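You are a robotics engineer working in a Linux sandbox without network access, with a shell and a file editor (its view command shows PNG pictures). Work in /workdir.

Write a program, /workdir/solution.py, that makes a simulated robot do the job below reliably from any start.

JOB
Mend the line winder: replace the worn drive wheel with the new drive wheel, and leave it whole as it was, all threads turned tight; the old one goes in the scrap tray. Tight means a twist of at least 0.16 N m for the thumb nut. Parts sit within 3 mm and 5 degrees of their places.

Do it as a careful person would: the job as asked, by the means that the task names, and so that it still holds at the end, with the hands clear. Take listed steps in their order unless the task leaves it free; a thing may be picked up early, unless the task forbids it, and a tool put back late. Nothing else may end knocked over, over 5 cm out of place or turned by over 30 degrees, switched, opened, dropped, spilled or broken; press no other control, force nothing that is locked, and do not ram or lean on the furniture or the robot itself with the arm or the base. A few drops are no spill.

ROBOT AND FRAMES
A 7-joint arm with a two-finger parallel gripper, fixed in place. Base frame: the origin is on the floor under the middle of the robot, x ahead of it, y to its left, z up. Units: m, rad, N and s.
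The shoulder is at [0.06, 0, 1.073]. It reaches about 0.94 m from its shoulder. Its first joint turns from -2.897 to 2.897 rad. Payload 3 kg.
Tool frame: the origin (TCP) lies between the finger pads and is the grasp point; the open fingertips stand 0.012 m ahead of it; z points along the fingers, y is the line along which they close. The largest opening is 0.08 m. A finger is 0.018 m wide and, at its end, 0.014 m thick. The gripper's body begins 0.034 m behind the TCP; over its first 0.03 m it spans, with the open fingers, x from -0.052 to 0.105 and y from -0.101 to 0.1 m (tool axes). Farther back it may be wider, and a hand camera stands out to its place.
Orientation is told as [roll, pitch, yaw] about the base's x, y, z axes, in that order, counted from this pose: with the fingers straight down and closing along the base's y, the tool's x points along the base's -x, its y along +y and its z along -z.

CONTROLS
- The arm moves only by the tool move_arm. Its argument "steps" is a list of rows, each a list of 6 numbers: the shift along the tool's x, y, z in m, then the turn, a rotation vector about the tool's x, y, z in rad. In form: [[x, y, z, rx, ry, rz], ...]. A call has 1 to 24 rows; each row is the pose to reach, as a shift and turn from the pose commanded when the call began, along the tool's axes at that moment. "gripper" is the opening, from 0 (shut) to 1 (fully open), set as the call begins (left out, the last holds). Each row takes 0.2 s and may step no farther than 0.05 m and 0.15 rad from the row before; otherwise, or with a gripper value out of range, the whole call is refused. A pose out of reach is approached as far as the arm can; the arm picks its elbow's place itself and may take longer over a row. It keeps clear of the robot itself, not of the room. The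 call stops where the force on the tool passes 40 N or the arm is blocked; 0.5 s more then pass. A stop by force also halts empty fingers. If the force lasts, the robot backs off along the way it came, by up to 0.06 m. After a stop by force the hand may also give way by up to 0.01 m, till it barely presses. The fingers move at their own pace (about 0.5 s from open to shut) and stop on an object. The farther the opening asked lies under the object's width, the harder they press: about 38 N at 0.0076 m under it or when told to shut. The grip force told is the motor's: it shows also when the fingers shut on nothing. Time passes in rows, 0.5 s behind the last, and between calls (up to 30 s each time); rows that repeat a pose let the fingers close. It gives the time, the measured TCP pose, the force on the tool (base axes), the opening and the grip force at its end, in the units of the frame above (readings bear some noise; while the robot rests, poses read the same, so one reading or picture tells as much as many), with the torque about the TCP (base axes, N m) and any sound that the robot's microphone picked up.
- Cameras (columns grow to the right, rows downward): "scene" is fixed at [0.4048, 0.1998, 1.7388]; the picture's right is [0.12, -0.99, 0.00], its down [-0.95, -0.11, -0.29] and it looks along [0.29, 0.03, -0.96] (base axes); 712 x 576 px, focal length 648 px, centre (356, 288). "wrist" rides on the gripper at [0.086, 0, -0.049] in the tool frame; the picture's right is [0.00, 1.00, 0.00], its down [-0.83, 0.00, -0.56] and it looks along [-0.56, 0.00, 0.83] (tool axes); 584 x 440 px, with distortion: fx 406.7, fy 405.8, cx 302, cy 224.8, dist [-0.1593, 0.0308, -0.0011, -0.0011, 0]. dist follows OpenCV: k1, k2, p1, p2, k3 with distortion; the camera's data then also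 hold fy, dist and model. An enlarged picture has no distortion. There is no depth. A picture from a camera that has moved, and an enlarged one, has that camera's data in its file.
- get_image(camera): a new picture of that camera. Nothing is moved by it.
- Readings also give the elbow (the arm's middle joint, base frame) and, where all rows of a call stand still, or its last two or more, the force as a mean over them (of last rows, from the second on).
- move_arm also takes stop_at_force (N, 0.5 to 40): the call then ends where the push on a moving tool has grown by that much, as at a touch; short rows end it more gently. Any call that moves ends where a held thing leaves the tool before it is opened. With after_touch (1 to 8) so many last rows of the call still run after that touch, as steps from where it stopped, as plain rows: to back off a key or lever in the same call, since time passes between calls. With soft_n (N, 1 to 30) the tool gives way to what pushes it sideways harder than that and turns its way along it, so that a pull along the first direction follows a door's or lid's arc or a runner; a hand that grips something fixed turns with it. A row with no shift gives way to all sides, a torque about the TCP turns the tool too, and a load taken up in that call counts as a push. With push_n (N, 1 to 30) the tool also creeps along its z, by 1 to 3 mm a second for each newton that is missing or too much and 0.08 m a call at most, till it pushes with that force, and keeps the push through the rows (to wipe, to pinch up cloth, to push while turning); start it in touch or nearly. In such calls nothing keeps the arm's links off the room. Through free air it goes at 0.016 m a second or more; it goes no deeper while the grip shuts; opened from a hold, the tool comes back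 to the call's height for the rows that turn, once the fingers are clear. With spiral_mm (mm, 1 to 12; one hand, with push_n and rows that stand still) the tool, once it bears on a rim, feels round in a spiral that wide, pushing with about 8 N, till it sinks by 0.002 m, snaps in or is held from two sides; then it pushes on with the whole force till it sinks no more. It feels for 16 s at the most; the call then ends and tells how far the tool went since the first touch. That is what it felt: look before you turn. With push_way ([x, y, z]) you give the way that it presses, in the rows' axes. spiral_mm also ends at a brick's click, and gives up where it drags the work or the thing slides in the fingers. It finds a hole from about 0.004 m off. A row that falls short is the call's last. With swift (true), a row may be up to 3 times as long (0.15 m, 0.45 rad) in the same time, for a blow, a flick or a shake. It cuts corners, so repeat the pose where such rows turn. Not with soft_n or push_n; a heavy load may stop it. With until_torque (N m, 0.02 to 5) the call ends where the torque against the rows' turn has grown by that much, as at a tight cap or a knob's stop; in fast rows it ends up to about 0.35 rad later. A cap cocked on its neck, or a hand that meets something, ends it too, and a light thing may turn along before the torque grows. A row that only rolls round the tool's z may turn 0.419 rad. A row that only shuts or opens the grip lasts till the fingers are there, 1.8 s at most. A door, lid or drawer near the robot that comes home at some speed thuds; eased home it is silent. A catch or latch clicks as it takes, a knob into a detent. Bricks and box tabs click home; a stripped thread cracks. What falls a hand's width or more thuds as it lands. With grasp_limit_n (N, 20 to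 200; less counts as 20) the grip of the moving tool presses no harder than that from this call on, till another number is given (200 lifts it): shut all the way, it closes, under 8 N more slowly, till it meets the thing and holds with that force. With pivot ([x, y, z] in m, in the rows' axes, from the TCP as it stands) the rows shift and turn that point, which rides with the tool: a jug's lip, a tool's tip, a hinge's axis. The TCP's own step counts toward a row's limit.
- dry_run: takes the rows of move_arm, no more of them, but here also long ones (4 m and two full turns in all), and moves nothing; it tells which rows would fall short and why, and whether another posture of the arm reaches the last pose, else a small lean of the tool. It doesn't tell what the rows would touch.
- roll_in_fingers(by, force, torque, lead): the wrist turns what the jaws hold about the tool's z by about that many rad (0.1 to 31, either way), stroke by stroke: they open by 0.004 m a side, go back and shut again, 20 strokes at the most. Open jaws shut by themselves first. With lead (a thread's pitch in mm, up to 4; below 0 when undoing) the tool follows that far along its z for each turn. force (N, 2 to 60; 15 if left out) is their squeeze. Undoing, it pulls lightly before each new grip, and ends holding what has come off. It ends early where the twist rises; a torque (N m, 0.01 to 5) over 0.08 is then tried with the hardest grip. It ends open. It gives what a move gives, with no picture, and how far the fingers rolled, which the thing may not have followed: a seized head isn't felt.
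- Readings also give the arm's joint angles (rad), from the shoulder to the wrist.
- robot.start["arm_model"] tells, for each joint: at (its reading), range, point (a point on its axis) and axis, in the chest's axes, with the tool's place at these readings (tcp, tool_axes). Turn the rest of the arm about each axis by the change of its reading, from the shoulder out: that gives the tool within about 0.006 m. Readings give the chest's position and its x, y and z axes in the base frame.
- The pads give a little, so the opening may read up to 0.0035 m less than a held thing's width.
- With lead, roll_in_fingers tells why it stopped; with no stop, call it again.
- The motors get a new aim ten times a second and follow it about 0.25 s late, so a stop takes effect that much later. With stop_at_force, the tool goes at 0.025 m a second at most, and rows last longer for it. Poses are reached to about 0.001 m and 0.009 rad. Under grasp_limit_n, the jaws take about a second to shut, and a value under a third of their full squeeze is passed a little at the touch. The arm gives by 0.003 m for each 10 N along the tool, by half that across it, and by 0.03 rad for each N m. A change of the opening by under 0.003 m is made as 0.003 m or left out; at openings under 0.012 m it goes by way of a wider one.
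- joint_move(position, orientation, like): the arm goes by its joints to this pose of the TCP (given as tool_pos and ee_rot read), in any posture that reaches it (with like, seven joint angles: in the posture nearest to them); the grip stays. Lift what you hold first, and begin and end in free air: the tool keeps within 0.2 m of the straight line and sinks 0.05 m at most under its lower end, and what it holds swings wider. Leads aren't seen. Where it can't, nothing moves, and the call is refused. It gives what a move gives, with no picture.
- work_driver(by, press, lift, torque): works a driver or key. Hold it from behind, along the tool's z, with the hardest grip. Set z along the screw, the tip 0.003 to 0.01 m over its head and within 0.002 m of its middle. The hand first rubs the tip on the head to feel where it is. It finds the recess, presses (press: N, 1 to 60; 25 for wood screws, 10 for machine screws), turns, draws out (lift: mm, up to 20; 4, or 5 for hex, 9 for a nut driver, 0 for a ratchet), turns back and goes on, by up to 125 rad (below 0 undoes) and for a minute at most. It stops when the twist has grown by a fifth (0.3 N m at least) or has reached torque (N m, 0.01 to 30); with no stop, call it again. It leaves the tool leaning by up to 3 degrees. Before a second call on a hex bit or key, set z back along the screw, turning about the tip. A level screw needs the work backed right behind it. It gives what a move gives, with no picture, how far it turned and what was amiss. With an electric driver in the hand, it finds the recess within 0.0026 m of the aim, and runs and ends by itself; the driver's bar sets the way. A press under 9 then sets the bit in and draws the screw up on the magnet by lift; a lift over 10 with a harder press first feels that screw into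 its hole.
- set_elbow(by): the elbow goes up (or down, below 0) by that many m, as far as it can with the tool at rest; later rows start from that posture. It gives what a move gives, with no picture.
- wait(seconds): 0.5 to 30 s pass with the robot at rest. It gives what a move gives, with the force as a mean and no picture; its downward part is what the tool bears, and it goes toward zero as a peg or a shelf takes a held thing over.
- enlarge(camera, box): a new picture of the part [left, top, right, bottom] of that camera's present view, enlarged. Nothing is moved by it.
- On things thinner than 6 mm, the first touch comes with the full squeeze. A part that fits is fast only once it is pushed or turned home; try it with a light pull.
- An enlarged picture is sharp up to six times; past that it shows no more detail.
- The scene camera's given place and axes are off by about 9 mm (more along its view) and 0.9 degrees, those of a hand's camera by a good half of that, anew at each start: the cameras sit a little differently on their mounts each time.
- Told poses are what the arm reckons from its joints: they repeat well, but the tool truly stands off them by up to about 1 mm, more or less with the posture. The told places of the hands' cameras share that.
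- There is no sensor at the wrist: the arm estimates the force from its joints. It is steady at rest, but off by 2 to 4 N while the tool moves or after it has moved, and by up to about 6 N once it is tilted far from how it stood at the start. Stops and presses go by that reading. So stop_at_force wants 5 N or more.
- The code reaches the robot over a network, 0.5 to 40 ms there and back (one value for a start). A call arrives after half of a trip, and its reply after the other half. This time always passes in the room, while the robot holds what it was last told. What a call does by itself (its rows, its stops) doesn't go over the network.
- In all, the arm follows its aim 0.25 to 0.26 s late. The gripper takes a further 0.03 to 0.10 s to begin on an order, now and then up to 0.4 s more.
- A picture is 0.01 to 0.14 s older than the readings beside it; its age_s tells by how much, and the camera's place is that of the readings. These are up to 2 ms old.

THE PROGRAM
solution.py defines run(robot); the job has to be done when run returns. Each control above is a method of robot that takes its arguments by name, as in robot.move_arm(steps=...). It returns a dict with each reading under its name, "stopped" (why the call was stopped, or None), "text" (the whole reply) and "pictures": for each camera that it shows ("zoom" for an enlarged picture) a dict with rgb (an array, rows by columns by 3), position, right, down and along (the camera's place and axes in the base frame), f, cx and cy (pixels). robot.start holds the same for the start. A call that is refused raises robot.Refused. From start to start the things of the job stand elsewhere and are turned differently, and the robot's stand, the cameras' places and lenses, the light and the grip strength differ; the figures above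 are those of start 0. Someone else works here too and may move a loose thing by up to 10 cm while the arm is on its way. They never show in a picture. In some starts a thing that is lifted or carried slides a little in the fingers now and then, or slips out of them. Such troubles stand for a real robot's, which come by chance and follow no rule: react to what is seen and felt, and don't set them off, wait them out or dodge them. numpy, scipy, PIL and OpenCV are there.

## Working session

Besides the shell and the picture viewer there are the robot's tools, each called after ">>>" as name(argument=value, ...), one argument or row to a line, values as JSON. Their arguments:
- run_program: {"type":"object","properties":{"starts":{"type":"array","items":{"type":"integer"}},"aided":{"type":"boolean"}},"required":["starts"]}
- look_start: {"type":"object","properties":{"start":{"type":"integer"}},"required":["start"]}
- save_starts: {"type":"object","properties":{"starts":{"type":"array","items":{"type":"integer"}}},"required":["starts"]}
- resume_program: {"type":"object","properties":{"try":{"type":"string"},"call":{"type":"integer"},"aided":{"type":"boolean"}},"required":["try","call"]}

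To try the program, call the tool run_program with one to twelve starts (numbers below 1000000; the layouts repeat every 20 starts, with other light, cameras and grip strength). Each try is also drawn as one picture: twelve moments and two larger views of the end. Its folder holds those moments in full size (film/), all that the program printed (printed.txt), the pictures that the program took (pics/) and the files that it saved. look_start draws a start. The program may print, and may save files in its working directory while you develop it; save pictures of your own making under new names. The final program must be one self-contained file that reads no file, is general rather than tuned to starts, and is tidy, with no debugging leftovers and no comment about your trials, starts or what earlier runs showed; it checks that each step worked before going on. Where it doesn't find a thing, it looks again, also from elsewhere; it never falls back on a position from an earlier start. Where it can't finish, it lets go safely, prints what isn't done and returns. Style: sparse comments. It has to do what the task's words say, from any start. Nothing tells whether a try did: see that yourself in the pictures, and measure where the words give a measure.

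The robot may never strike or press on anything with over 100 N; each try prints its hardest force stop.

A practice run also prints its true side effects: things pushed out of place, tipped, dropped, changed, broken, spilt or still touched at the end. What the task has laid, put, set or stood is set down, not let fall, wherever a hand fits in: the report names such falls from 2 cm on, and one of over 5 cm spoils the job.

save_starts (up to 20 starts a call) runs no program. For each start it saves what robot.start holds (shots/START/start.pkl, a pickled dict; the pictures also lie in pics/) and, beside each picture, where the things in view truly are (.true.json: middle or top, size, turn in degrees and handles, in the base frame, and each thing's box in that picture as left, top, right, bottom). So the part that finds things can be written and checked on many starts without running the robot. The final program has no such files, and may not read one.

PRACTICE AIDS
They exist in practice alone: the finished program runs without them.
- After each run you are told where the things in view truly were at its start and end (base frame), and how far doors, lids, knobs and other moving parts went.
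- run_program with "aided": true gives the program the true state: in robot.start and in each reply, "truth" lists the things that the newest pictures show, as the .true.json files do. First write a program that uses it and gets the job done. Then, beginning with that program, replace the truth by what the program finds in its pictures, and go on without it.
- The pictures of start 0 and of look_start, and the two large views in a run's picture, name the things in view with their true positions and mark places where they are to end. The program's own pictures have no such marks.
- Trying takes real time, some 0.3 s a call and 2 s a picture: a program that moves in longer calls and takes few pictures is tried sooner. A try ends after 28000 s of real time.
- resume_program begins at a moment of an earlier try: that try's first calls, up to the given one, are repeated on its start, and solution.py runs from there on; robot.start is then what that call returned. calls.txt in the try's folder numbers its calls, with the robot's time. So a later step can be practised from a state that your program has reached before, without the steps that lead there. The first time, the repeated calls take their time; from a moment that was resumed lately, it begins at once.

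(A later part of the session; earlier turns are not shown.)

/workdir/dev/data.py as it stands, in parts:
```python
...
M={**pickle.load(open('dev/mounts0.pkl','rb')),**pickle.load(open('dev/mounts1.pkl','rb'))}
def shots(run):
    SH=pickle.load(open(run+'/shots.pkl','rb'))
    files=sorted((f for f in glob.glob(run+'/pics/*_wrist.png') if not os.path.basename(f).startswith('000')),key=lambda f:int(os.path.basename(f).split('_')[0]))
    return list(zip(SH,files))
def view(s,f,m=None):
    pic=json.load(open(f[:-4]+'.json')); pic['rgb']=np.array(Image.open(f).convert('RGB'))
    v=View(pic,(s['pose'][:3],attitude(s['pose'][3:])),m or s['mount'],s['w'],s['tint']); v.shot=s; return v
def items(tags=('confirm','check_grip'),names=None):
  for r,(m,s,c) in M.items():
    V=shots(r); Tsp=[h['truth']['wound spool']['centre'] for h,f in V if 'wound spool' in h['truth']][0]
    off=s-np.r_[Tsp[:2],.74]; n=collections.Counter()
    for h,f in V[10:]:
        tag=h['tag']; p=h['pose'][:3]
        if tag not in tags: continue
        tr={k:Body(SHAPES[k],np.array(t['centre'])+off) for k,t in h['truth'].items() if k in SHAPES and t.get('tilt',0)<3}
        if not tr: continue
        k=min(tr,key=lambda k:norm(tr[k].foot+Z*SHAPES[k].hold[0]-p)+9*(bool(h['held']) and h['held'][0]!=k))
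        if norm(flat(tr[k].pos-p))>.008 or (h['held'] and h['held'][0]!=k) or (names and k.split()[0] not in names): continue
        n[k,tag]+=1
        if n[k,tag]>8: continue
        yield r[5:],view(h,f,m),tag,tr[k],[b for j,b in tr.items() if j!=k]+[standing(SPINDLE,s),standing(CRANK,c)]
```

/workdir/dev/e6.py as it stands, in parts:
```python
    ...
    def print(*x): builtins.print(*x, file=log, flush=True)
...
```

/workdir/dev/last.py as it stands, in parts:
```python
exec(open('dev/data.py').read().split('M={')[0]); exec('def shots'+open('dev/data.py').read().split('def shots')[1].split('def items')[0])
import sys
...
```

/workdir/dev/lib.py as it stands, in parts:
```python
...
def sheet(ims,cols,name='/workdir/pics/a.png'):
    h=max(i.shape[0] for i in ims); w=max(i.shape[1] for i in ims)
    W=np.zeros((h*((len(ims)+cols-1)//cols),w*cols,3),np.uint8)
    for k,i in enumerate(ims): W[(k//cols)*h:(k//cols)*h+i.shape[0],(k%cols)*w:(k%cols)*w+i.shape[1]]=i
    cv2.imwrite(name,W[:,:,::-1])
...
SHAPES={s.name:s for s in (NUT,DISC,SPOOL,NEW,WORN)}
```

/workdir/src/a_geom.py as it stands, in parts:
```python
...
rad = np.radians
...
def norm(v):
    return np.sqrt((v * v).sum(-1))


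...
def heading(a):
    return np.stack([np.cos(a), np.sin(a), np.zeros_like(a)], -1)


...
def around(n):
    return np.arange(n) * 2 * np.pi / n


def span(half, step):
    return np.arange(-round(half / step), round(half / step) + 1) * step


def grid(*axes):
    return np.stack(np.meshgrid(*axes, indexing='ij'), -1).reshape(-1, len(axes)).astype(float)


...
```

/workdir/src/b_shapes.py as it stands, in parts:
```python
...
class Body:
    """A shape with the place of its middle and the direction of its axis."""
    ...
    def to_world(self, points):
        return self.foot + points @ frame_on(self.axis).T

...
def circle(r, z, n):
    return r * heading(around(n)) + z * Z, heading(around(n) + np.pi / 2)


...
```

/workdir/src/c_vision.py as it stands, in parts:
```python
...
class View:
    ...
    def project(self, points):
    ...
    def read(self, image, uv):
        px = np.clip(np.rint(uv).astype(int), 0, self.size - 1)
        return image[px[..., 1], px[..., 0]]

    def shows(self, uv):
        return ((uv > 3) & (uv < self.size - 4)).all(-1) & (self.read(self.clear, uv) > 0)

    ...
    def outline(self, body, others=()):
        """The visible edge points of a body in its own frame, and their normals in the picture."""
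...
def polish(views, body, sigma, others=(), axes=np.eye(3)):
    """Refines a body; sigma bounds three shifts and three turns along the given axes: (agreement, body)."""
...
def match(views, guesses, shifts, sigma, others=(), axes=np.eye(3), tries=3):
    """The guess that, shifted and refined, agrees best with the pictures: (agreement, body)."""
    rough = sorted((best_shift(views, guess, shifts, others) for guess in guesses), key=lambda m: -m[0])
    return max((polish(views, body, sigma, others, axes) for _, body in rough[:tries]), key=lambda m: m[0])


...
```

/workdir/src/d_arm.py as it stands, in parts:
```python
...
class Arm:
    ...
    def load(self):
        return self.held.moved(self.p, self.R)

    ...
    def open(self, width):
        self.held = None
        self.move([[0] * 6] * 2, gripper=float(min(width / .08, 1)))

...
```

```bash
cd /workdir; cat runs/013_start111/printed.txt; dev/lg 013_start111 430 9999 190 | grep -v "match ->" | head -130
```

```text
Trying again: test drop.
Trying again: test drop.
Trying again: test drop.
Trying again: test drop.
Trying again: test drop.
Trying again: stopped in row 8: the arm was blocked (forearm on something outside); the commanded pose is now the measured one.
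Trying again: stopped in row 5: the arm was blocked (forearm on something outside); the commanded pose is now the measured one.
Trying again: the new drive wheel is not where it was.
Trying again: the new drive wheel is not where it was.
Trying again: the new drive wheel is not where it was.
Giving up: the new drive wheel could not be put in its place. Not done: put the new drive wheel on, put the wound spool on, put the clamp disc on, turn the thumb nut tight.
  445 #141  scrap
  449 #144    DROP ('worn drive wheel', False) from [0.503 0.426 0.905] rel spindle [-0.236 0.195 0.164] tilt 0
  451 #145    ! move_arm [0.5041, 0.425, 0.8874] [0.005, 0.745, -0.695] F [1.2, 1.3, 0.1] w 0.0528 ['heard: thud']
  451 #145  scrap RAISED Mishap test drop
  451 #145  back_off
  452 #146  search worn drive wheel
  454 #149    candidates -> ((0.8518, worn [0.5023 0.4262 0.7561] tilt 3 err[0.3 0.2 -0.9] tt 0), (0.8501, worn [0.5023 0.4261 0.7563] tilt 3 err[0.3 0.1 -0.7] tt 0), (0.3725, worn [0.3706 0
  454 #149    examine worn [0.5023 0.4262 0.7561] tilt 3 err[0.3 0.2 -0.9] tt 0
  459 #155    examine -> (0.7088, worn [0.5025 0.4267 0.7579] tilt 0 err[0.5 0.7 0.9] tt 0)
  459 #155  search -> worn [0.5025 0.4267 0.7579] tilt 0 err[0.5 0.7 0.9] tt 0
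  459 #155  look_for_tray
  463 #158    find_tray -> True
  463 #158  pick new [0.8560 0.1093 0.7539] tilt 0 err[-0.0 2.3 0.9] tt 0
  463 #159    plan_grip -> ([0.855 0.110 0.773 2.880 0.750 0.000], 0.0230, True)
  486 #173  thread_on
  495 #177    DROP ('new drive wheel', True) from [0.804 0.180 0.922] rel spindle [0.065 -0.051 0.181] tilt 43
  496 #178    ! move_arm [0.7876, 0.179, 0.9388] [0.005, 0.004, 0.578] F [1.1, -0.4, -1.4] w 0.0528 ['heard: thud']
  496 #178  thread_on RAISED Mishap test drop
  496 #178  back_off
  497 #179  search new drive wheel
  501 #182    candidates -> ((0.8747, new [0.9119 0.2148 0.7495] tilt 177 err[2.9 2.8 -3.5] tt 180), (0.8644, new [0.9115 0.2146 0.7504] tilt 178 err[2.5 2.6 -2.6] tt 180), (0.5228, new [0.9
  501 #182    examine new [0.9119 0.2148 0.7495] tilt 177 err[2.9 2.8 -3.5] tt 180
  512 #189    examine -> (0.4996, new [0.9093 0.2135 0.7509] tilt 179 err[0.3 1.5 -2.1] tt 180)
  512 #189  search -> new [0.9093 0.2135 0.7509] tilt 179 err[0.3 1.5 -2.1] tt 180
  512 #189  pick new [0.9093 0.2135 0.7509] tilt 179 err[0.3 1.5 -2.1] tt 180
  512 #190    plan_grip -> ([0.904 0.211 0.762 3.606 0.711 0.010], 0.0470, False)
  524 #196    ! move_arm [0.8958, 0.2071, 0.7937] [0.009, 0.721, -2.679] F [1.2, -1.0, -1.7] w 0.0688 ['hardest press of base, trunk or arm so far: 47 N\nstops so far: 1\nstopped in row 8: t
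  524 #196  pick RAISED Obstructed stopped in row 8: the arm was blocked (forearm on something outside)
  524 #196  back_off
  525 #197    ! move_arm [0.8956, 0.2066, 0.8044] [0.009, 0.719, -2.679] F [1.0, -0.6, -1.7] w 0.0688 ['hardest press of base, trunk or arm so far: 47 N\nstops so far: 1']
  525 #197  search new drive wheel
  529 #199    ! move_arm [0.8813, 0.2097, 0.9886] [0.002, 0.531, -3.138] F [2.2, -1.3, -1.4] w 0.0688 ['hardest press of base, trunk or arm so far: 47 N\nstops so far: 1']
  529 #200    candidates -> ((0.8888, new [0.9098 0.2135 0.7529] tilt 179 err[0.8 1.5 -0.1] tt 180), (0.8869, new [0.9098 0.2134 0.7532] tilt 178 err[0.8 1.4 0.2] tt 180), (0.8846, new [0.90
  529 #200    examine new [0.9098 0.2135 0.7529] tilt 179 err[0.8 1.5 -0.1] tt 180
  532 #202      ! move_arm [0.8579, 0.2325, 0.8433] [-0.005, 0.695, 2.787] F [0.7, -1.9, -1.1] w 0.0688 ['hardest press of base, trunk or arm so far: 47 N\nstops so far: 1']
  535 #205      ! move_arm [0.8364, 0.1855, 0.8567] [0.002, -0.002, 2.791] F [2.0, -0.8, -1.2] w 0.0688 ['hardest press of base, trunk or arm so far: 47 N\nstops so far: 1']
  535 #206    examine -> (0.4711, new [0.9100 0.2135 0.7516] tilt 178 err[1.0 1.5 -1.4] tt 180)
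  535 #206  search -> new [0.9100 0.2135 0.7516] tilt 178 err[1.0 1.5 -1.4] tt 180
  535 #206  pick new [0.9100 0.2135 0.7516] tilt 178 err[1.0 1.5 -1.4] tt 180
  535 #207    plan_grip -> ([0.905 0.211 0.763 3.740 0.719 0.028], 0.0470, False)
  537 #208    ! move_arm [0.8364, 0.1856, 0.8567] [0.004, -0.002, 2.791] F [2.0, -0.9, -1.3] w 0.0688 ['hardest press of base, trunk or arm so far: 47 N\nstops so far: 1']
  542 #209    ! move_arm [0.9055, 0.2109, 0.823] [0.029, 0.721, -2.538] F [1.0, -1.7, -1.7] w 0.0688 ['hardest press of base, trunk or arm so far: 47 N\nstops so far: 1']
  543 #211    ! move_arm [0.9044, 0.2091, 0.8222] [0.028, 0.719, -2.548] F [0.7, -2.1, -1.8] w 0.0688 ['hardest press of base, trunk or arm so far: 47 N\nstops so far: 1']
  544 #212    ! move_arm [0.9059, 0.2088, 0.8221] [0.028, 0.719, -2.539] F [1.1, -0.7, -1.6] w 0.0688 ['hardest press of base, trunk or arm so far: 47 N\nstops so far: 1']
  546 #213    ! move_arm [0.9051, 0.2096, 0.7832] [0.026, 0.717, -2.548] F [1.4, -1.0, -2.2] w 0.0688 ['hardest press of base, trunk or arm so far: 47 N\nstops so far: 1']
  547 #215    ! move_arm [0.9047, 0.2085, 0.782] [0.026, 0.717, -2.54] F [1.1, -0.1, -1.3] w 0.0688 ['hardest press of base, trunk or arm so far: 47 N\nstops so far: 1']
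  548 #216    ! move_arm [0.9054, 0.2072, 0.7834] [0.026, 0.717, -2.548] F [1.0, 0.3, -1.2] w 0.0688 ['hardest press of base, trunk or arm so far: 47 N\nstops so far: 1']
  550 #217    ! move_arm [0.8972, 0.2034, 0.7846] [0.033, 0.728, -2.545] F [1.2, -1.7, -1.9] w 0.0688 ['hardest press of base, trunk or arm so far: 47 N\nstops so far: 2\nstopped in row 5: t
  550 #217  pick RAISED Obstructed stopped in row 5: the arm was blocked (forearm on something outside)
  550 #217  back_off
  552 #218    ! move_arm [0.8971, 0.2035, 0.7976] [0.034, 0.728, -2.543] F [0.8, -0.5, -2.8] w 0.0688 ['hardest press of base, trunk or arm so far: 47 N\nstops so far: 2']
  552 #218  search new drive wheel
  555 #220    ! move_arm [0.847, 0.191, 0.9888] [0.005, 0.108, -2.546] F [0.9, -0.3, -0.1] w 0.0688 ['hardest press of base, trunk or arm so far: 47 N\nstops so far: 2']
  558 #221    ! move_arm [0.8817, 0.2089, 0.9877] [0.004, 0.517, -3.138] F [-0.2, -1.8, -1.5] w 0.0688 ['hardest press of base, trunk or arm so far: 47 N\nstops so far: 2']
  558 #222    candidates -> ((0.9001, new [0.9096 0.2139 0.7534] tilt 179 err[0.6 1.9 0.4] tt 180), (0.8979, new [0.9095 0.2139 0.7532] tilt 179 err[0.5 1.9 0.2] tt 180), (0.8962, new [0.909
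  558 #222    examine new [0.9096 0.2139 0.7534] tilt 179 err[0.6 1.9 0.4] tt 180
  561 #224      ! move_arm [0.8582, 0.232, 0.8446] [-0.007, 0.7, 2.789] F [1.6, -1.2, -1.2] w 0.0688 ['hardest press of base, trunk or arm so far: 47 N\nstops so far: 2']
  564 #227      ! move_arm [0.8374, 0.1866, 0.8572] [0.002, 0.0, 2.787] F [0.9, -1.2, -0.4] w 0.0688 ['hardest press of base, trunk or arm so far: 47 N\nstops so far: 2']
  564 #228    examine -> (0.6264, new [0.9095 0.2132 0.7517] tilt 178 err[0.5 1.2 -1.3] tt 180)
  564 #228  search -> new [0.9095 0.2132 0.7517] tilt 178 err[0.5 1.2 -1.3] tt 180
  564 #228  pick new [0.9095 0.2132 0.7517] tilt 178 err[0.5 1.2 -1.3] tt 180
  564 #229    plan_grip -> ([0.904 0.212 0.763 3.377 0.734 0.013], 0.0470, False)
  566 #230    ! move_arm [0.8373, 0.1867, 0.8571] [0.002, 0.0, 2.787] F [0.8, -1.2, -0.4] w 0.0688 ['hardest press of base, trunk or arm so far: 47 N\nstops so far: 2']
  570 #231    ! move_arm [0.9045, 0.2117, 0.8232] [0.008, 0.733, -2.908] F [1.0, -1.1, -0.5] w 0.0688 ['hardest press of base, trunk or arm so far: 47 N\nstops so far: 2']
  571 #233    ! move_arm [0.9028, 0.2116, 0.8218] [0.021, 0.735, -2.901] F [2.1, -1.5, -1.3] w 0.0688 ['hardest press of base, trunk or arm so far: 47 N\nstops so far: 2']
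  572 #234    ! move_arm [0.9044, 0.211, 0.8228] [0.01, 0.733, -2.907] F [1.7, -1.9, -1.8] w 0.0688 ['hardest press of base, trunk or arm so far: 47 N\nstops so far: 2']
  575 #235    ! move_arm [0.9043, 0.2119, 0.7818] [0.011, 0.731, -2.908] F [1.2, -2.2, -2.4] w 0.0688 ['hardest press of base, trunk or arm so far: 47 N\nstops so far: 2']
  576 #237    ! move_arm [0.9038, 0.2103, 0.7834] [0.01, 0.733, -2.908] F [1.4, -2.4, -1.2] w 0.0688 ['hardest press of base, trunk or arm so far: 47 N\nstops so far: 2']
  577 #238    ! move_arm [0.9037, 0.2114, 0.7832] [0.021, 0.735, -2.899] F [1.6, -1.8, -1.8] w 0.0688 ['hardest press of base, trunk or arm so far: 47 N\nstops so far: 2']
  579 #239    ! move_arm [0.9038, 0.2106, 0.7619] [0.009, 0.731, -2.908] F [0.9, -0.7, -1.1] w 0.0688 ['hardest press of base, trunk or arm so far: 47 N\nstops so far: 2']
  580 #240    ! move_arm [0.9038, 0.2108, 0.7622] [0.01, 0.733, -2.908] F [1.2, -0.6, -0.7] w 0.0468 ['hardest press of base, trunk or arm so far: 47 N\nstops so far: 2']
  581 #241    ! move_arm [0.9035, 0.2103, 0.7874] [0.01, 0.731, -2.908] F [1.2, -2.1, -2.6] w 0.0468 ['hardest press of base, trunk or arm so far: 47 N\nstops so far: 2']
  581 #242  park
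  587 #244    ! move_arm [0.8313, 0.2082, 0.8648] [-0.005, -0.002, 2.182] F [0.9, -0.8, -1.5] w 0.0468 ['hardest press of base, trunk or arm so far: 47 N\nstops so far: 2']
  592 #245    ! move_arm [0.8759, 0.2383, 0.8026] [0.0, -0.628, 0.869] F [0.6, -1.4, -2.3] w 0.0466 ['hardest press of base, trunk or arm so far: 47 N\nstops so far: 2']
  594 #246    ! move_arm [0.876, 0.2378, 0.7802] [0.0, -0.628, 0.869] F [1.8, 0.2, -1.9] w 0.0466 ['hardest press of base, trunk or arm so far: 47 N\nstops so far: 2']
  596 #247    ! move_arm [0.876, 0.2379, 0.7721] [0.0, -0.628, 0.869] F [0.5, -0.4, -1.0] w 0.0466 ["hardest press of base, trunk or arm so far: 47 N\nstops so far: 2\nstopped in row 8: TOUC
  597 #248    ! move_arm [0.8759, 0.2378, 0.7721] [0.0, -0.628, 0.869] F [0.5, -0.5, -0.4] w 0.0466 ["hardest press of base, trunk or arm so far: 47 N\nstops so far: 2\nstopped in row 4: TOU
  597 #248    lower -> -0.0004
  598 #249    ! move_arm [0.8759, 0.2378, 0.772] [0.0, -0.628, 0.869] F [0.6, -0.3, -1.3] w 0.0686 ['hardest press of base, trunk or arm so far: 47 N\nstops so far: 2']
  600 #250    ! move_arm [0.8757, 0.2379, 0.8214] [0.0, -0.628, 0.869] F [1.0, 0.3, -3.0] w 0.0686 ['hardest press of base, trunk or arm so far: 47 N\nstops so far: 2']
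  600 #250  search new drive wheel
  604 #252    ! move_arm [0.8148, 0.2273, 0.9892] [-0.004, 0.001, 1.51] F [0.3, -0.5, -1.0] w 0.0686 ['hardest press of base, trunk or arm so far: 47 N\nstops so far: 2']
  608 #253    ! move_arm [0.8543, 0.2519, 0.9887] [0.007, 0.52, 2.794] F [0.9, -1.3, 0.1] w 0.0686 ['hardest press of base, trunk or arm so far: 47 N\nstops so far: 2']
  608 #254    candidates -> ((0.6069, new [0.8716 0.2309 0.7656] tilt 89 err[-6.4 -6.1 1.6] tt 90), (0.4154, new [0.8750 0.2284 0.7770] tilt 89 err[-3.0 -8.6 13.0] tt 90), (0.2010, new [0.86
  608 #254    examine new [0.8716 0.2309 0.7656] tilt 89 err[-6.4 -6.1 1.6] tt 90
  612 #256      ! move_arm [0.764, 0.2389, 0.9881] [-0.004, 0.0, 1.719] F [1.0, -0.3, -0.7] w 0.0686 ['hardest press of base, trunk or arm so far: 47 N\nstops so far: 2']
  616 #257      ! move_arm [0.7381, 0.236, 0.8565] [0.0, 0.695, 1.393] F [2.0, -1.4, 1.2] w 0.0686 ['hardest press of base, trunk or arm so far: 47 N\nstops so far: 2']
  619 #260      ! move_arm [0.8329, 0.2055, 0.8698] [0.002, 0.002, 1.402] F [-0.1, -0.3, 0.3] w 0.0686 ['hardest press of base, trunk or arm so far: 47 N\nstops so far: 2']
  619 #261    examine -> (0.6546, new [0.8798 0.2395 0.7655] tilt 89 err[1.8 2.5 1.5] tt 90)
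  619 #261  search -> new [0.8798 0.2395 0.7655] tilt 89 err[1.8 2.5 1.5] tt 90
  619 #261  pick new [0.8798 0.2395 0.7655] tilt 89 err[1.8 2.5 1.5] tt 90
  619 #262    plan_grip -> ([0.874 0.233 0.773 0.842 -0.448 -0.000], 0.0470, False)
  621 #263    ! move_arm [0.8327, 0.2056, 0.8694] [0.002, 0.002, 1.402] F [0.1, -0.5, -0.2] w 0.0686 ['hardest press of base, trunk or arm so far: 47 N\nstops so far: 2']
  625 #264    ! move_arm [0.8746, 0.2336, 0.8328] [-0.003, -0.447, 0.839] F [0.6, -0.3, -1.0] w 0.0686 ['hardest press of base, trunk or arm so far: 47 N\nstops so far: 2']
  626 #266    ! move_arm [0.8727, 0.2323, 0.8319] [0.007, -0.448, 0.843] F [0.9, -0.7, -1.5] w 0.0686 ['hardest press of base, trunk or arm so far: 47 N\nstops so far: 2']
  627 #267    ! move_arm [0.8729, 0.2325, 0.833] [-0.002, -0.447, 0.84] F [1.6, -0.3, -1.3] w 0.0686 ['hardest press of base, trunk or arm so far: 47 N\nstops so far: 2']
  629 #268    ! move_arm [0.873, 0.2326, 0.7926] [-0.002, -0.447, 0.84] F [0.6, 0.2, -0.9] w 0.0686 ['hardest press of base, trunk or arm so far: 47 N\nstops so far: 2']
  630 #270    ! move_arm [0.8724, 0.2317, 0.7925] [-0.005, -0.455, 0.848] F [1.0, -0.6, -1.2] w 0.0686 ['hardest press of base, trunk or arm so far: 47 N\nstops so far: 2']
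  631 #271    ! move_arm [0.8718, 0.2313, 0.7925] [0.007, -0.449, 0.843] F [1.6, -0.6, -1.1] w 0.0686 ['hardest press of base, trunk or arm so far: 47 N\nstops so far: 2']
  633 #272    ! move_arm [0.8718, 0.2321, 0.773] [-0.002, -0.445, 0.839] F [1.5, -0.5, -1.7] w 0.0686 ['hardest press of base, trunk or arm so far: 47 N\nstops so far: 2']
  634 #273    ! move_arm [0.8718, 0.232, 0.773] [-0.002, -0.445, 0.839] F [0.9, -0.6, -1.7] w 0.0468 ['hardest press of base, trunk or arm so far: 47 N\nstops so far: 2']
  636 #274    ! move_arm [0.8716, 0.2322, 0.7975] [-0.002, -0.445, 0.838] F [-1.0, 0.0, -3.2] w 0.0468 ['hardest press of base, trunk or arm so far: 47 N\nstops so far: 2']
  636 #275  park
  638 #277    ! move_arm [0.8745, 0.2366, 0.8035] [-0.003, -0.627, 0.878] F [0.3, 0.5, -2.4] w 0.0468 ['hardest press of base, trunk or arm so far: 47 N\nstops so far: 2']
  640 #278    ! move_arm [0.8745, 0.2367, 0.7803] [-0.003, -0.627, 0.878] F [0.8, -0.8, -2.4] w 0.0468 ['hardest press of base, trunk or arm so far: 47 N\nstops so far: 2']
  642 #279    ! move_arm [0.875, 0.2359, 0.7732] [-0.002, -0.625, 0.878] F [0.0, -0.4, -0.4] w 0.0468 ["hardest press of base, trunk or arm so far: 47 N\nstops so far: 2\nstopped in row 9: T
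  644 #280    ! move_arm [0.8747, 0.236, 0.7732] [-0.002, -0.625, 0.878] F [0.1, -0.4, 0.2] w 0.0468 ["hardest press of base, trunk or arm so far: 47 N\nstops so far: 2\nstopped in row 4: TO
  644 #280    lower -> 0.0003
  645 #281    ! move_arm [0.8743, 0.2367, 0.7726] [-0.002, -0.625, 0.878] F [0.7, -0.4, -0.7] w 0.0688 ['hardest press of base, trunk or arm so far: 47 N\nstops so far: 2']
  646 #282    ! move_arm [0.8743, 0.236, 0.8225] [-0.002, -0.625, 0.876] F [0.4, -0.2, -2.0] w 0.0688 ['hardest press of base, trunk or arm so far: 47 N\nstops so far: 2']
  646 #282  search new drive wheel
  650 #284    ! move_arm [0.8149, 0.2256, 0.9897] [-0.004, 0.0, 1.515] F [1.3, -1.2, -0.1] w 0.0688 ['hardest press of base, trunk or arm so far: 47 N\nstops so far: 2']
  654 #285    ! move_arm [0.8543, 0.2523, 0.9885] [-0.007, 0.517, 2.784] F [0.5, -2.2, -1.3] w 0.0688 ['hardest press of base, trunk or arm so far: 47 N\nstops so far: 2']
  654 #286    candidates -> ((0.5611, new [0.8687 0.2489 0.7643] tilt 92 err[-6.3 -5.1 0.3] tt 90), (0.5595, new [0.8687 0.2488 0.7644] tilt 92 err[-6.3 -5.2 0.4] tt 90), (0.3790, new [0.864
  654 #286    examine new [0.8687 0.2489 0.7643] tilt 92 err[-6.3 -5.1 0.3] tt 90
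  659 #288      ! move_arm [0.7588, 0.2488, 0.9877] [-0.002, 0.007, 1.717] F [1.2, -1.3, -0.3] w 0.0688 ['hardest press of base, trunk or arm so far: 47 N\nstops so far: 2']
  662 #289      ! move_arm [0.731, 0.2491, 0.8544] [0.002, 0.7, 1.4] F [2.4, -1.7, 0.2] w 0.0688 ['hardest press of base, trunk or arm so far: 47 N\nstops so far: 2']
  665 #292      ! move_arm [0.8269, 0.2223, 0.8689] [-0.002, -0.007, 1.396] F [0.1, 0.8, -0.7] w 0.0688 ['hardest press of base, trunk or arm so far: 47 N\nstops so far: 2']
  665 #293    examine -> (0.5692, new [0.8692 0.2485 0.7657] tilt 90 err[-5.8 -5.5 1.7] tt 90)
  665 #293  search -> new [0.8692 0.2485 0.7657] tilt 90 err[-5.8 -5.5 1.7] tt 90
  665 #293  pick new [0.8692 0.2485 0.7657] tilt 90 err[-5.8 -5.5 1.7] tt 90
  665 #294    plan_grip -> ([0.869 0.249 0.772 0.861 -0.615 0.000], 0.0470, False)
  668 #295    ! move_arm [0.8268, 0.2223, 0.8689] [-0.002, -0.007, 1.396] F [0.1, 0.4, -1.3] w 0.0688 ['hardest press of base, trunk or arm so far: 47 N\nstops so far: 2']
  671 #296    ! move_arm [0.8699, 0.2485, 0.8321] [0.0, -0.615, 0.862] F [0.3, -0.8, -1.1] w 0.0688 ['hardest press of base, trunk or arm so far: 47 N\nstops so far: 2']
  672 #298    ! move_arm [0.8682, 0.2476, 0.8319] [0.0, -0.614, 0.86] F [1.1, -0.9, -0.8] w 0.0688 ['hardest press of base, trunk or arm so far: 47 N\nstops so far: 2']
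  673 #299    ! move_arm [0.8677, 0.2486, 0.8316] [0.0, -0.615, 0.862] F [1.3, -0.6, -0.9] w 0.0688 ['hardest press of base, trunk or arm so far: 47 N\nstops so far: 2']
  675 #300    ! move_arm [0.8684, 0.2477, 0.7922] [0.0, -0.615, 0.862] F [0.9, -0.1, -1.9] w 0.0688 ['hardest press of base, trunk or arm so far: 47 N\nstops so far: 2']
  675 #301  pick RAISED Mishap the new drive wheel is not where it was
  675 #301  back_off
```

```bash
cd /workdir; cat > dev/t15.py <<'E'
exec(open('dev/data.py').read().split('M={')[0]); exec('def shots'+open('dev/data.py').read().split('def shots')[1].split('def items')[0])
import sys
name=[k for k in SHAPES if k.startswith(sys.argv[1])][0]; want=float(sys.argv[2])
ims=[]
for r in sorted(glob.glob('runs/013_*')):
    n=0
    for h,f in shots(r):
        t=h['truth'].get(name)
        if not t or abs(t.get('tilt',0)-want)>20: continue
        v=view(h,f); c=np.array(t['centre'])+Z*.0005
        d=norm(c-v.eye); uv=v.project(c)
        if d>.2 or not v.shows(uv) or c[2]>.8: continue
        n+=1
        if n>int(sys.argv[3]): break
        K=d/.03
        im=cv2.resize(v.rgb,None,fx=K,fy=K,interpolation=cv2.INTER_CUBIC)
        im=cv2.getRectSubPix(im,(320,320),tuple(float(a) for a in uv*K))
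        cv2.putText(im,'%s:%d %.2f'%(r[-3:],h['call'],d),(3,14),0,.5,(255,255,255))
        ims.append(im)
print(len(ims)); sheet(ims[:20],5)
E
python dev/t15.py thumb 180 5
```

```text
11
```

View /workdir/pics/a.png

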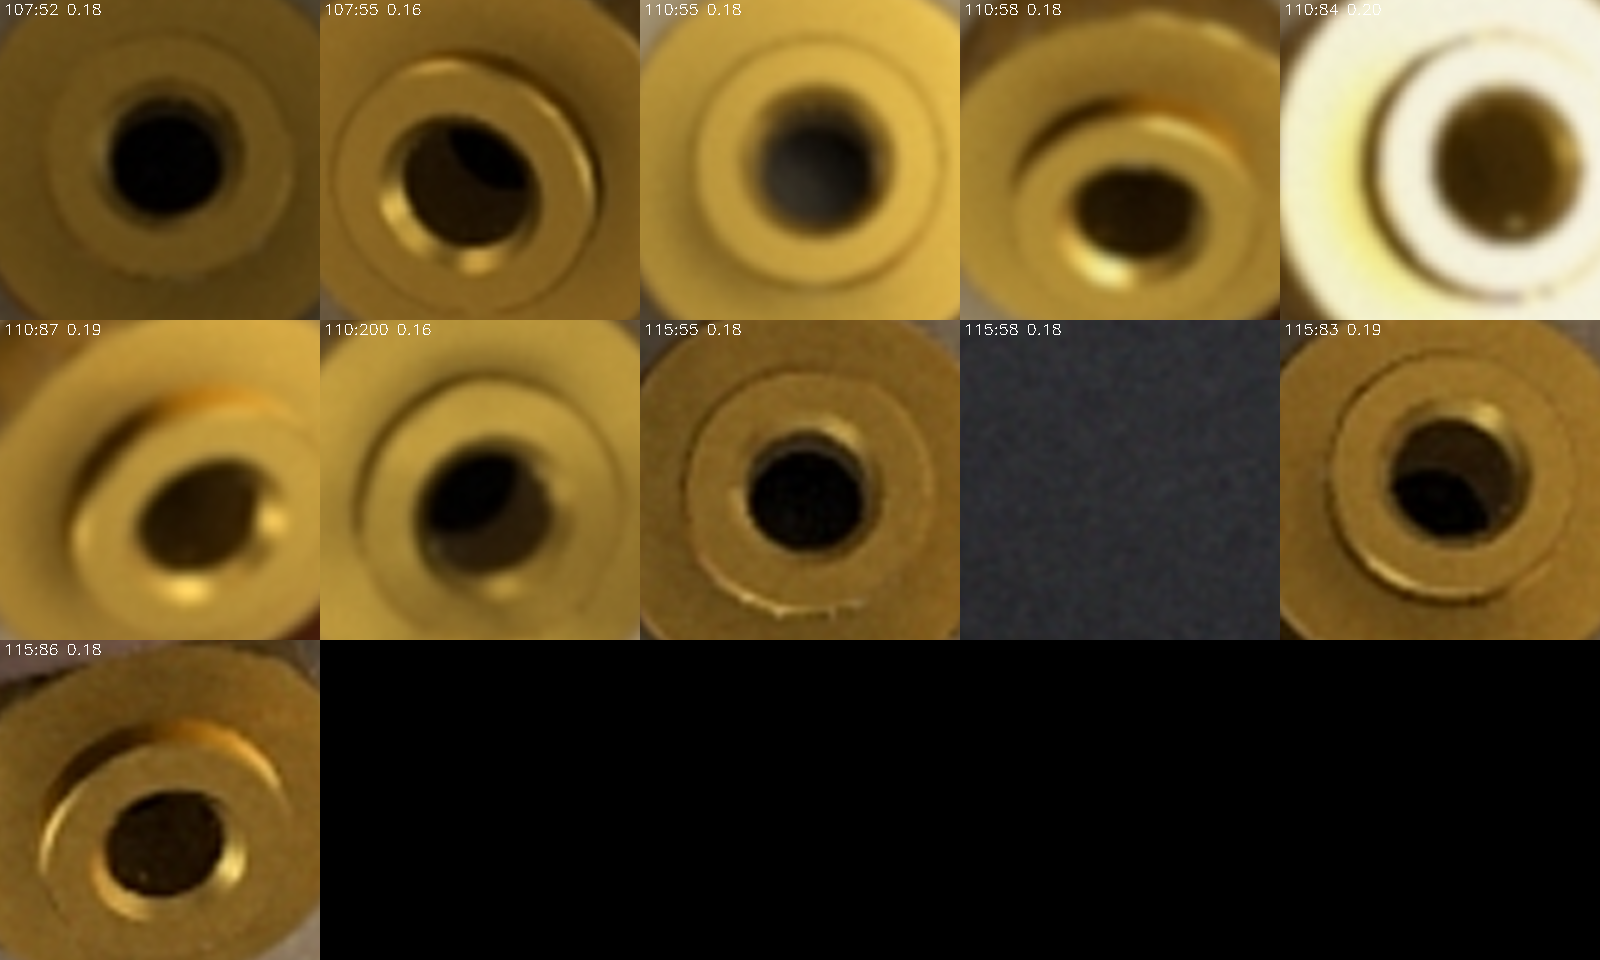

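```bash
cd /workdir; cat > dev/t15.py <<'E'
exec(open('dev/data.py').read().split('M={')[0]); exec('def shots'+open('dev/data.py').read().split('def shots')[1].split('def items')[0])
import sys
name=[k for k in SHAPES if k.startswith(sys.argv[1])][0]
ims=[]
for want in (180,0):
  m=0
  for r in sorted(glob.glob('runs/013_*')):
    n=0
    for h,f in shots(r):
        t=h['truth'].get(name)
        if not t or abs(t.get('tilt',0)-want)>20 or h['tag']!='glance': continue
        v=view(h,f); c=np.array(t['centre'])+Z*.0005
        d=norm(c-v.eye); uv=v.project(c)
        if d>.2 or not v.shows(uv) or c[2]>.8: continue
        n+=1
        if n>2 or m>=6: break
        m+=1
        K=d/.06*float(sys.argv[2])
        im=cv2.resize(v.rgb,None,fx=K,fy=K,interpolation=cv2.INTER_CUBIC)
        b=Body(SHAPES[name],c,Z*np.cos(rad(want))); s,b=polish([v],b,[.002,.002,0,0,0,0])
        P,_=v.outline(b)
        for p in v.project(b.to_world(P))[::2]: cv2.circle(im,tuple(int(round(a)) for a in (p+.5)*K-.5),1,(0,255,255),-1)
        im=cv2.getRectSubPix(im,(260,260),tuple(float(a) for a in uv*K))
        cv2.putText(im,'%s:%d %.2f'%(r[-3:],h['call'],s),(3,14),0,.5,(255,255,255))
        ims.append(im)
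print(len(ims)); sheet(ims[:20],6)
E
python dev/t15.py thumb 1; cp pics/a.png pics/b.png; python dev/t15.py clamp .85; python - <<'E'
import cv2,numpy as np
a=cv2.imread('/workdir/pics/b.png');b=cv2.imread('/workdir/pics/a.png');cv2.imwrite('/workdir/pics/a.png',np.vstack([a,b]))
E
```

```text
12
8
```

View /workdir/pics/a.png

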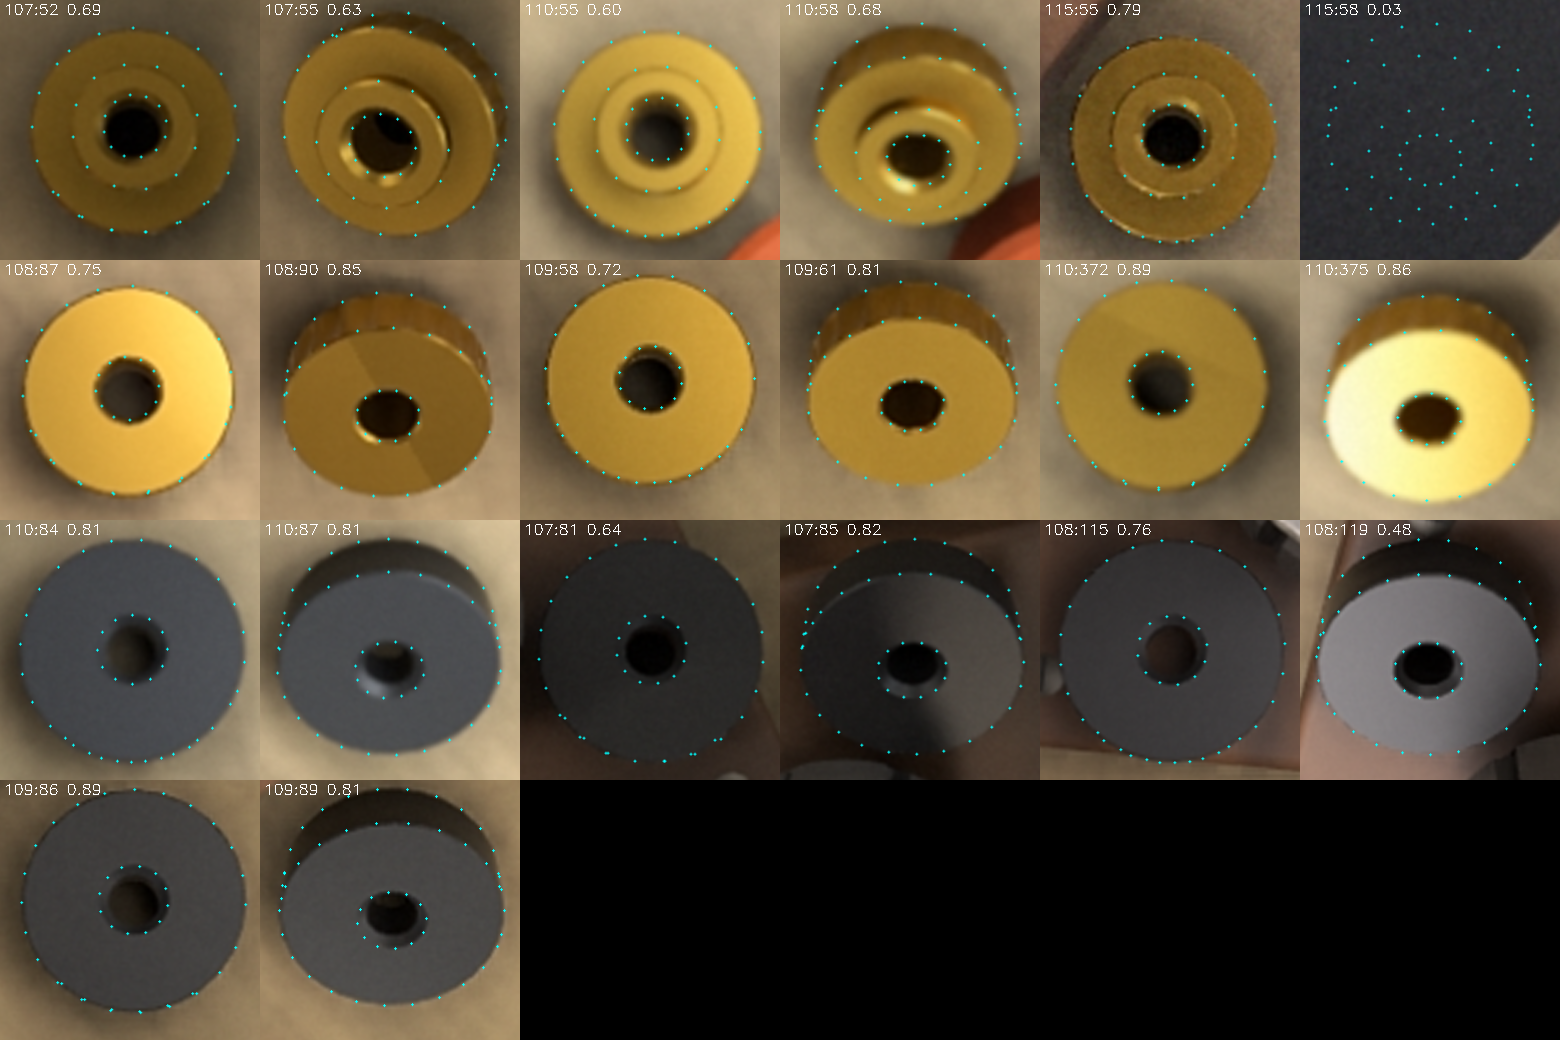

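```bash
cd /workdir; sed -n 194,198p runs/013_start111/calls.txt | cut -c1-400; ls runs/013_start111/film; python dev/last.py 013_start111:2 013_start111:4 013_start111:195 013_start115:58
```

```text
194 519.6 s move_arm
195 520.5 s move_arm
196 524.0 s move_arm
197 525.0 s move_arm
198 525.1 s dry_run
00_0s.png
01_22s.png
02_41s.png
03_122s.png
04_291s.png
05_342s.png
06_426s.png
07_501s.png
08_587s.png
09_689s.png
10_807s.png
11_923s.png
```

View /workdir/pics/a.png

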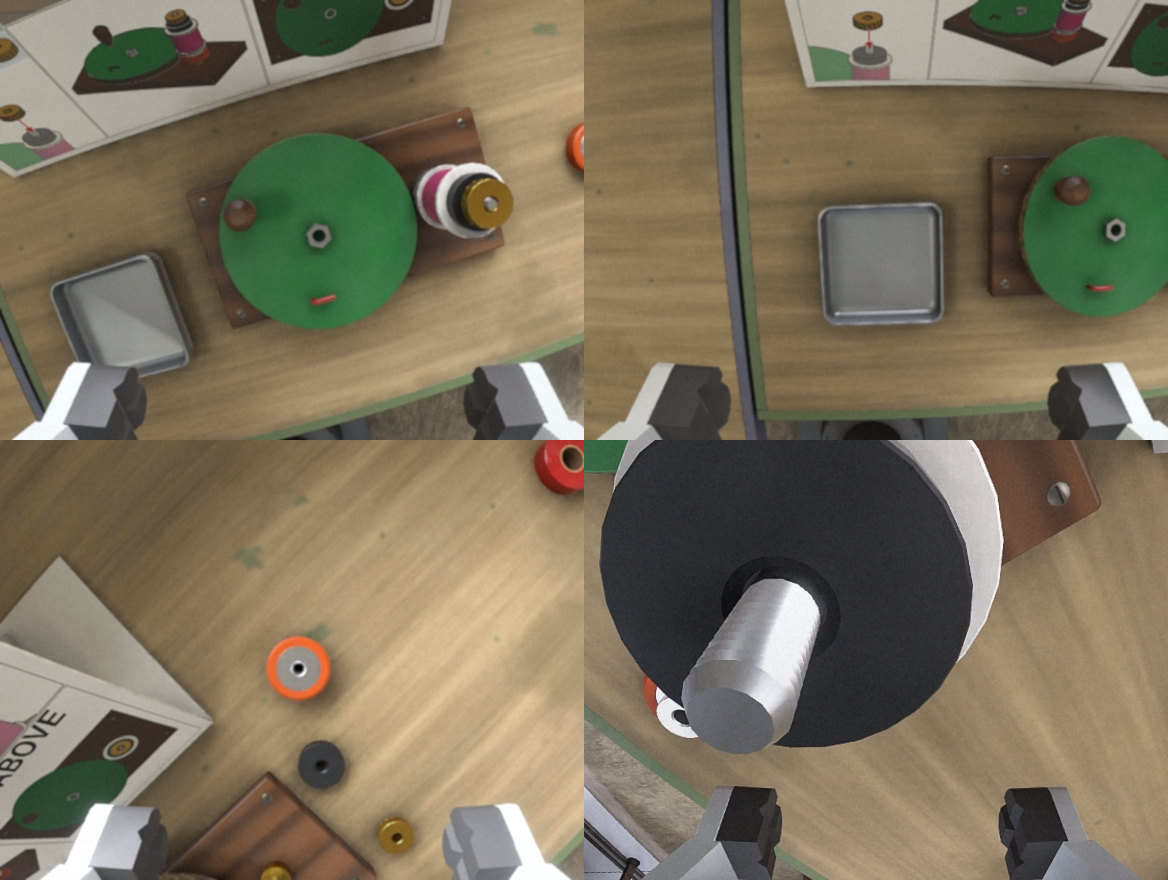

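```bash
cd /workdir; for r in runs/012_* runs/009_* runs/010_*; do echo "== $r"; grep -n -B3 -A9 "slipped" $r/log.txt | grep -v "match ->" | grep -E "slipped|left the|search ->|examine ->|park$|scrap$|thread_on$|pick " | sed 's/ T \[[^]]*\]//' | cut -c1-190; done; python - <<'E'
import pickle
s=pickle.load(open('shots/0/start.pkl','rb'))
print(s['arm_model'])
E
```

```text
== runs/012_start101
== runs/012_start102
== runs/012_start103
== runs/012_start104
100:  485 #219  pick RAISED Mishap the thumb nut slipped from the fingers
102-  486 #220    ! move_arm [0.8038, 0.0957, 0.7793] [0.002, 0.002, 2.622] F [-1.0, -0.3, -2.7] w 0.0 ['stopped in row 1: the held thing left the tool; the commanded pose is now the measure
107-  506 #231    examine -> (0.7995, thumb [0.8017 0.0934 0.7475] tilt 0 err[0.7 -0.6 0.5] ttilt 0)
108-  506 #231  search -> thumb [0.8017 0.0934 0.7475] tilt 0 err[0.7 -0.6 0.5] ttilt 0
109-  506 #231  pick thumb [0.8017 0.0934 0.7475] tilt 0 err[0.7 -0.6 0.5] ttilt 0
== runs/012_start105
== runs/012_start106
== runs/012_start13
== runs/012_start16
99-  553 #225    thread_on
100-  554 #227      ! move_arm [0.8307, 0.0089, 0.8361] [0.002, 0.005, 0.917] F [-0.4, 0.3, -0.2] w 0.0 ['stopped in row 4: the held thing left the tool; the commanded pose is now the measur
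101:  554 #227    thread_on RAISED Mishap the thumb nut slipped from the fingers
102:  554 #227  fasten RAISED Mishap the thumb nut slipped from the fingers
108-  574 #238    examine -> (0.8477, thumb [0.8484 -0.0132 0.7476] tilt 0 err[0.4 0.8 0.6] ttilt 0)
109-  574 #238  search -> thumb [0.8484 -0.0132 0.7476] tilt 0 err[0.4 0.8 0.6] ttilt 0
110-  574 #238  pick thumb [0.8484 -0.0132 0.7476] tilt 0 err[0.4 0.8 0.6] ttilt 0
== runs/009_start0
== runs/009_start13
== runs/009_start16
== runs/009_start19
== runs/010_start16
{'at': [0.23876, -0.65415, 0.0288, 2.5302, 0.0192, 1.26554, 0.25639], 'range': [[-2.86234, 2.86234], [-1.72788, 1.72788], [-2.86234, 2.86234], [0.10472, 3.03687], [-2.86234, 2.86234], [-0.57596, 3.12414], [-3.64774, 2.07694]], 'point': [[0.06, 0.0, 0.0], [0.06, 0.0, 0.0], [-0.1268, -0.0455, 0.2508], [-0.0638, -0.0277, 0.301], [0.3141, 0.0728, 0.2642], [0.3141, 0.0728, 0.2642], [0.3992, 0.0952, 0.1572]], 'axis': [[0.0, 0.0, 1.0], [-0.2364, 0.9717, 0.0], [-0.5912, -0.1438, 0.7936], [-0.2586, 0.9658, -0.0175], [0.9227, 0.2415, -0.3006], [-0.253, 0.9675, 0.0007], [-0.0003, 0.0007, -1.0]], 'slides': [False, False, False, False, False, False, False], 'tcp': [0.3992, 0.0952, 0.0572], 'tool_axes': [[-1.0, 0.0005, 0.0003], [0.0005, 1.0, 0.0007], [-0.0003, 0.0007, -1.0]]}
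```

```bash
cd /workdir; cat > dev/t16.py <<'E'
exec(open('dev/data.py').read().split('M={')[0]); exec('def shots'+open('dev/data.py').read().split('def shots')[1].split('def items')[0])
import sys
name=[k for k in SHAPES if k.startswith(sys.argv[1])][0]
ims=[]
for a in sys.argv[2:]:
    r,k=a.split(':'); h,f=[x for x in shots(glob.glob('runs/'+r.replace('_','_start'))[0]) if x[0]['call']>=int(k)][0]
    t=h['truth'][name]; v=view(h,f); c=np.array(t['centre'])+Z*.0008; tl=rad(t.get('tilt',0))
    s,b=match([v],[Body(SHAPES[name],c,heading(a)*np.sin(tl)+Z*np.cos(tl)) for a in around(36)],grid(span(.002,.001),span(.002,.001),[0]),[.001,.001,0,.02,.02,.1],tries=6)
    d=norm(c-v.eye); uv=v.project(c); K=d/.07
    im=cv2.resize(v.rgb,None,fx=K,fy=K,interpolation=cv2.INTER_CUBIC)
    P,_=v.outline(b)
    for p in v.project(b.to_world(P))[::2]: cv2.circle(im,tuple(int(round(a)) for a in (p+.5)*K-.5),1,(0,255,255),-1)
    im=cv2.getRectSubPix(im,(390,390),tuple(float(a) for a in uv*K))
    cv2.putText(im,'%s %.2f'%(a,s),(3,14),0,.5,(255,255,255)); ims.append(im); print(a,s,b.axis,(b.pos-c)*1e3)
sheet(ims,4)
E
python dev/t16.py new 013_111:258 013_111:261 013_111:265 013_111:269 013_111:290 013_111:293 013_111:297 013_111:301
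```

```text
013_111:258 0.6284713961911907 [ 0.6615  0.7495 -0.0255] [2.9522 2.599  0.    ]
013_111:261 0.7375213266089456 [ 0.6566  0.7537 -0.0292] [1.5202 2.3865 0.    ]
013_111:265 0.5678615316663433 [ 0.6391  0.7681 -0.0401] [0.8509 2.5099 0.    ]
013_111:269 0.6739956035565119 [ 0.6309  0.7756 -0.0203] [-0.2218  1.6178  0.    ]
013_111:290 0.5996052824312825 [ 0.6446  0.7641 -0.0252] [-0.8853  2.0454  0.    ]
013_111:293 0.7593581540560804 [ 0.6474  0.7618 -0.0233] [0.9217 2.5269 0.    ]
013_111:297 0.6602412093265179 [ 0.6401  0.7676 -0.0323] [-0.1608  2.2229  0.    ]
013_111:301 0.7853217422614666 [0.6651 0.7466 0.0172] [-0.2541  1.5878  0.    ]
```

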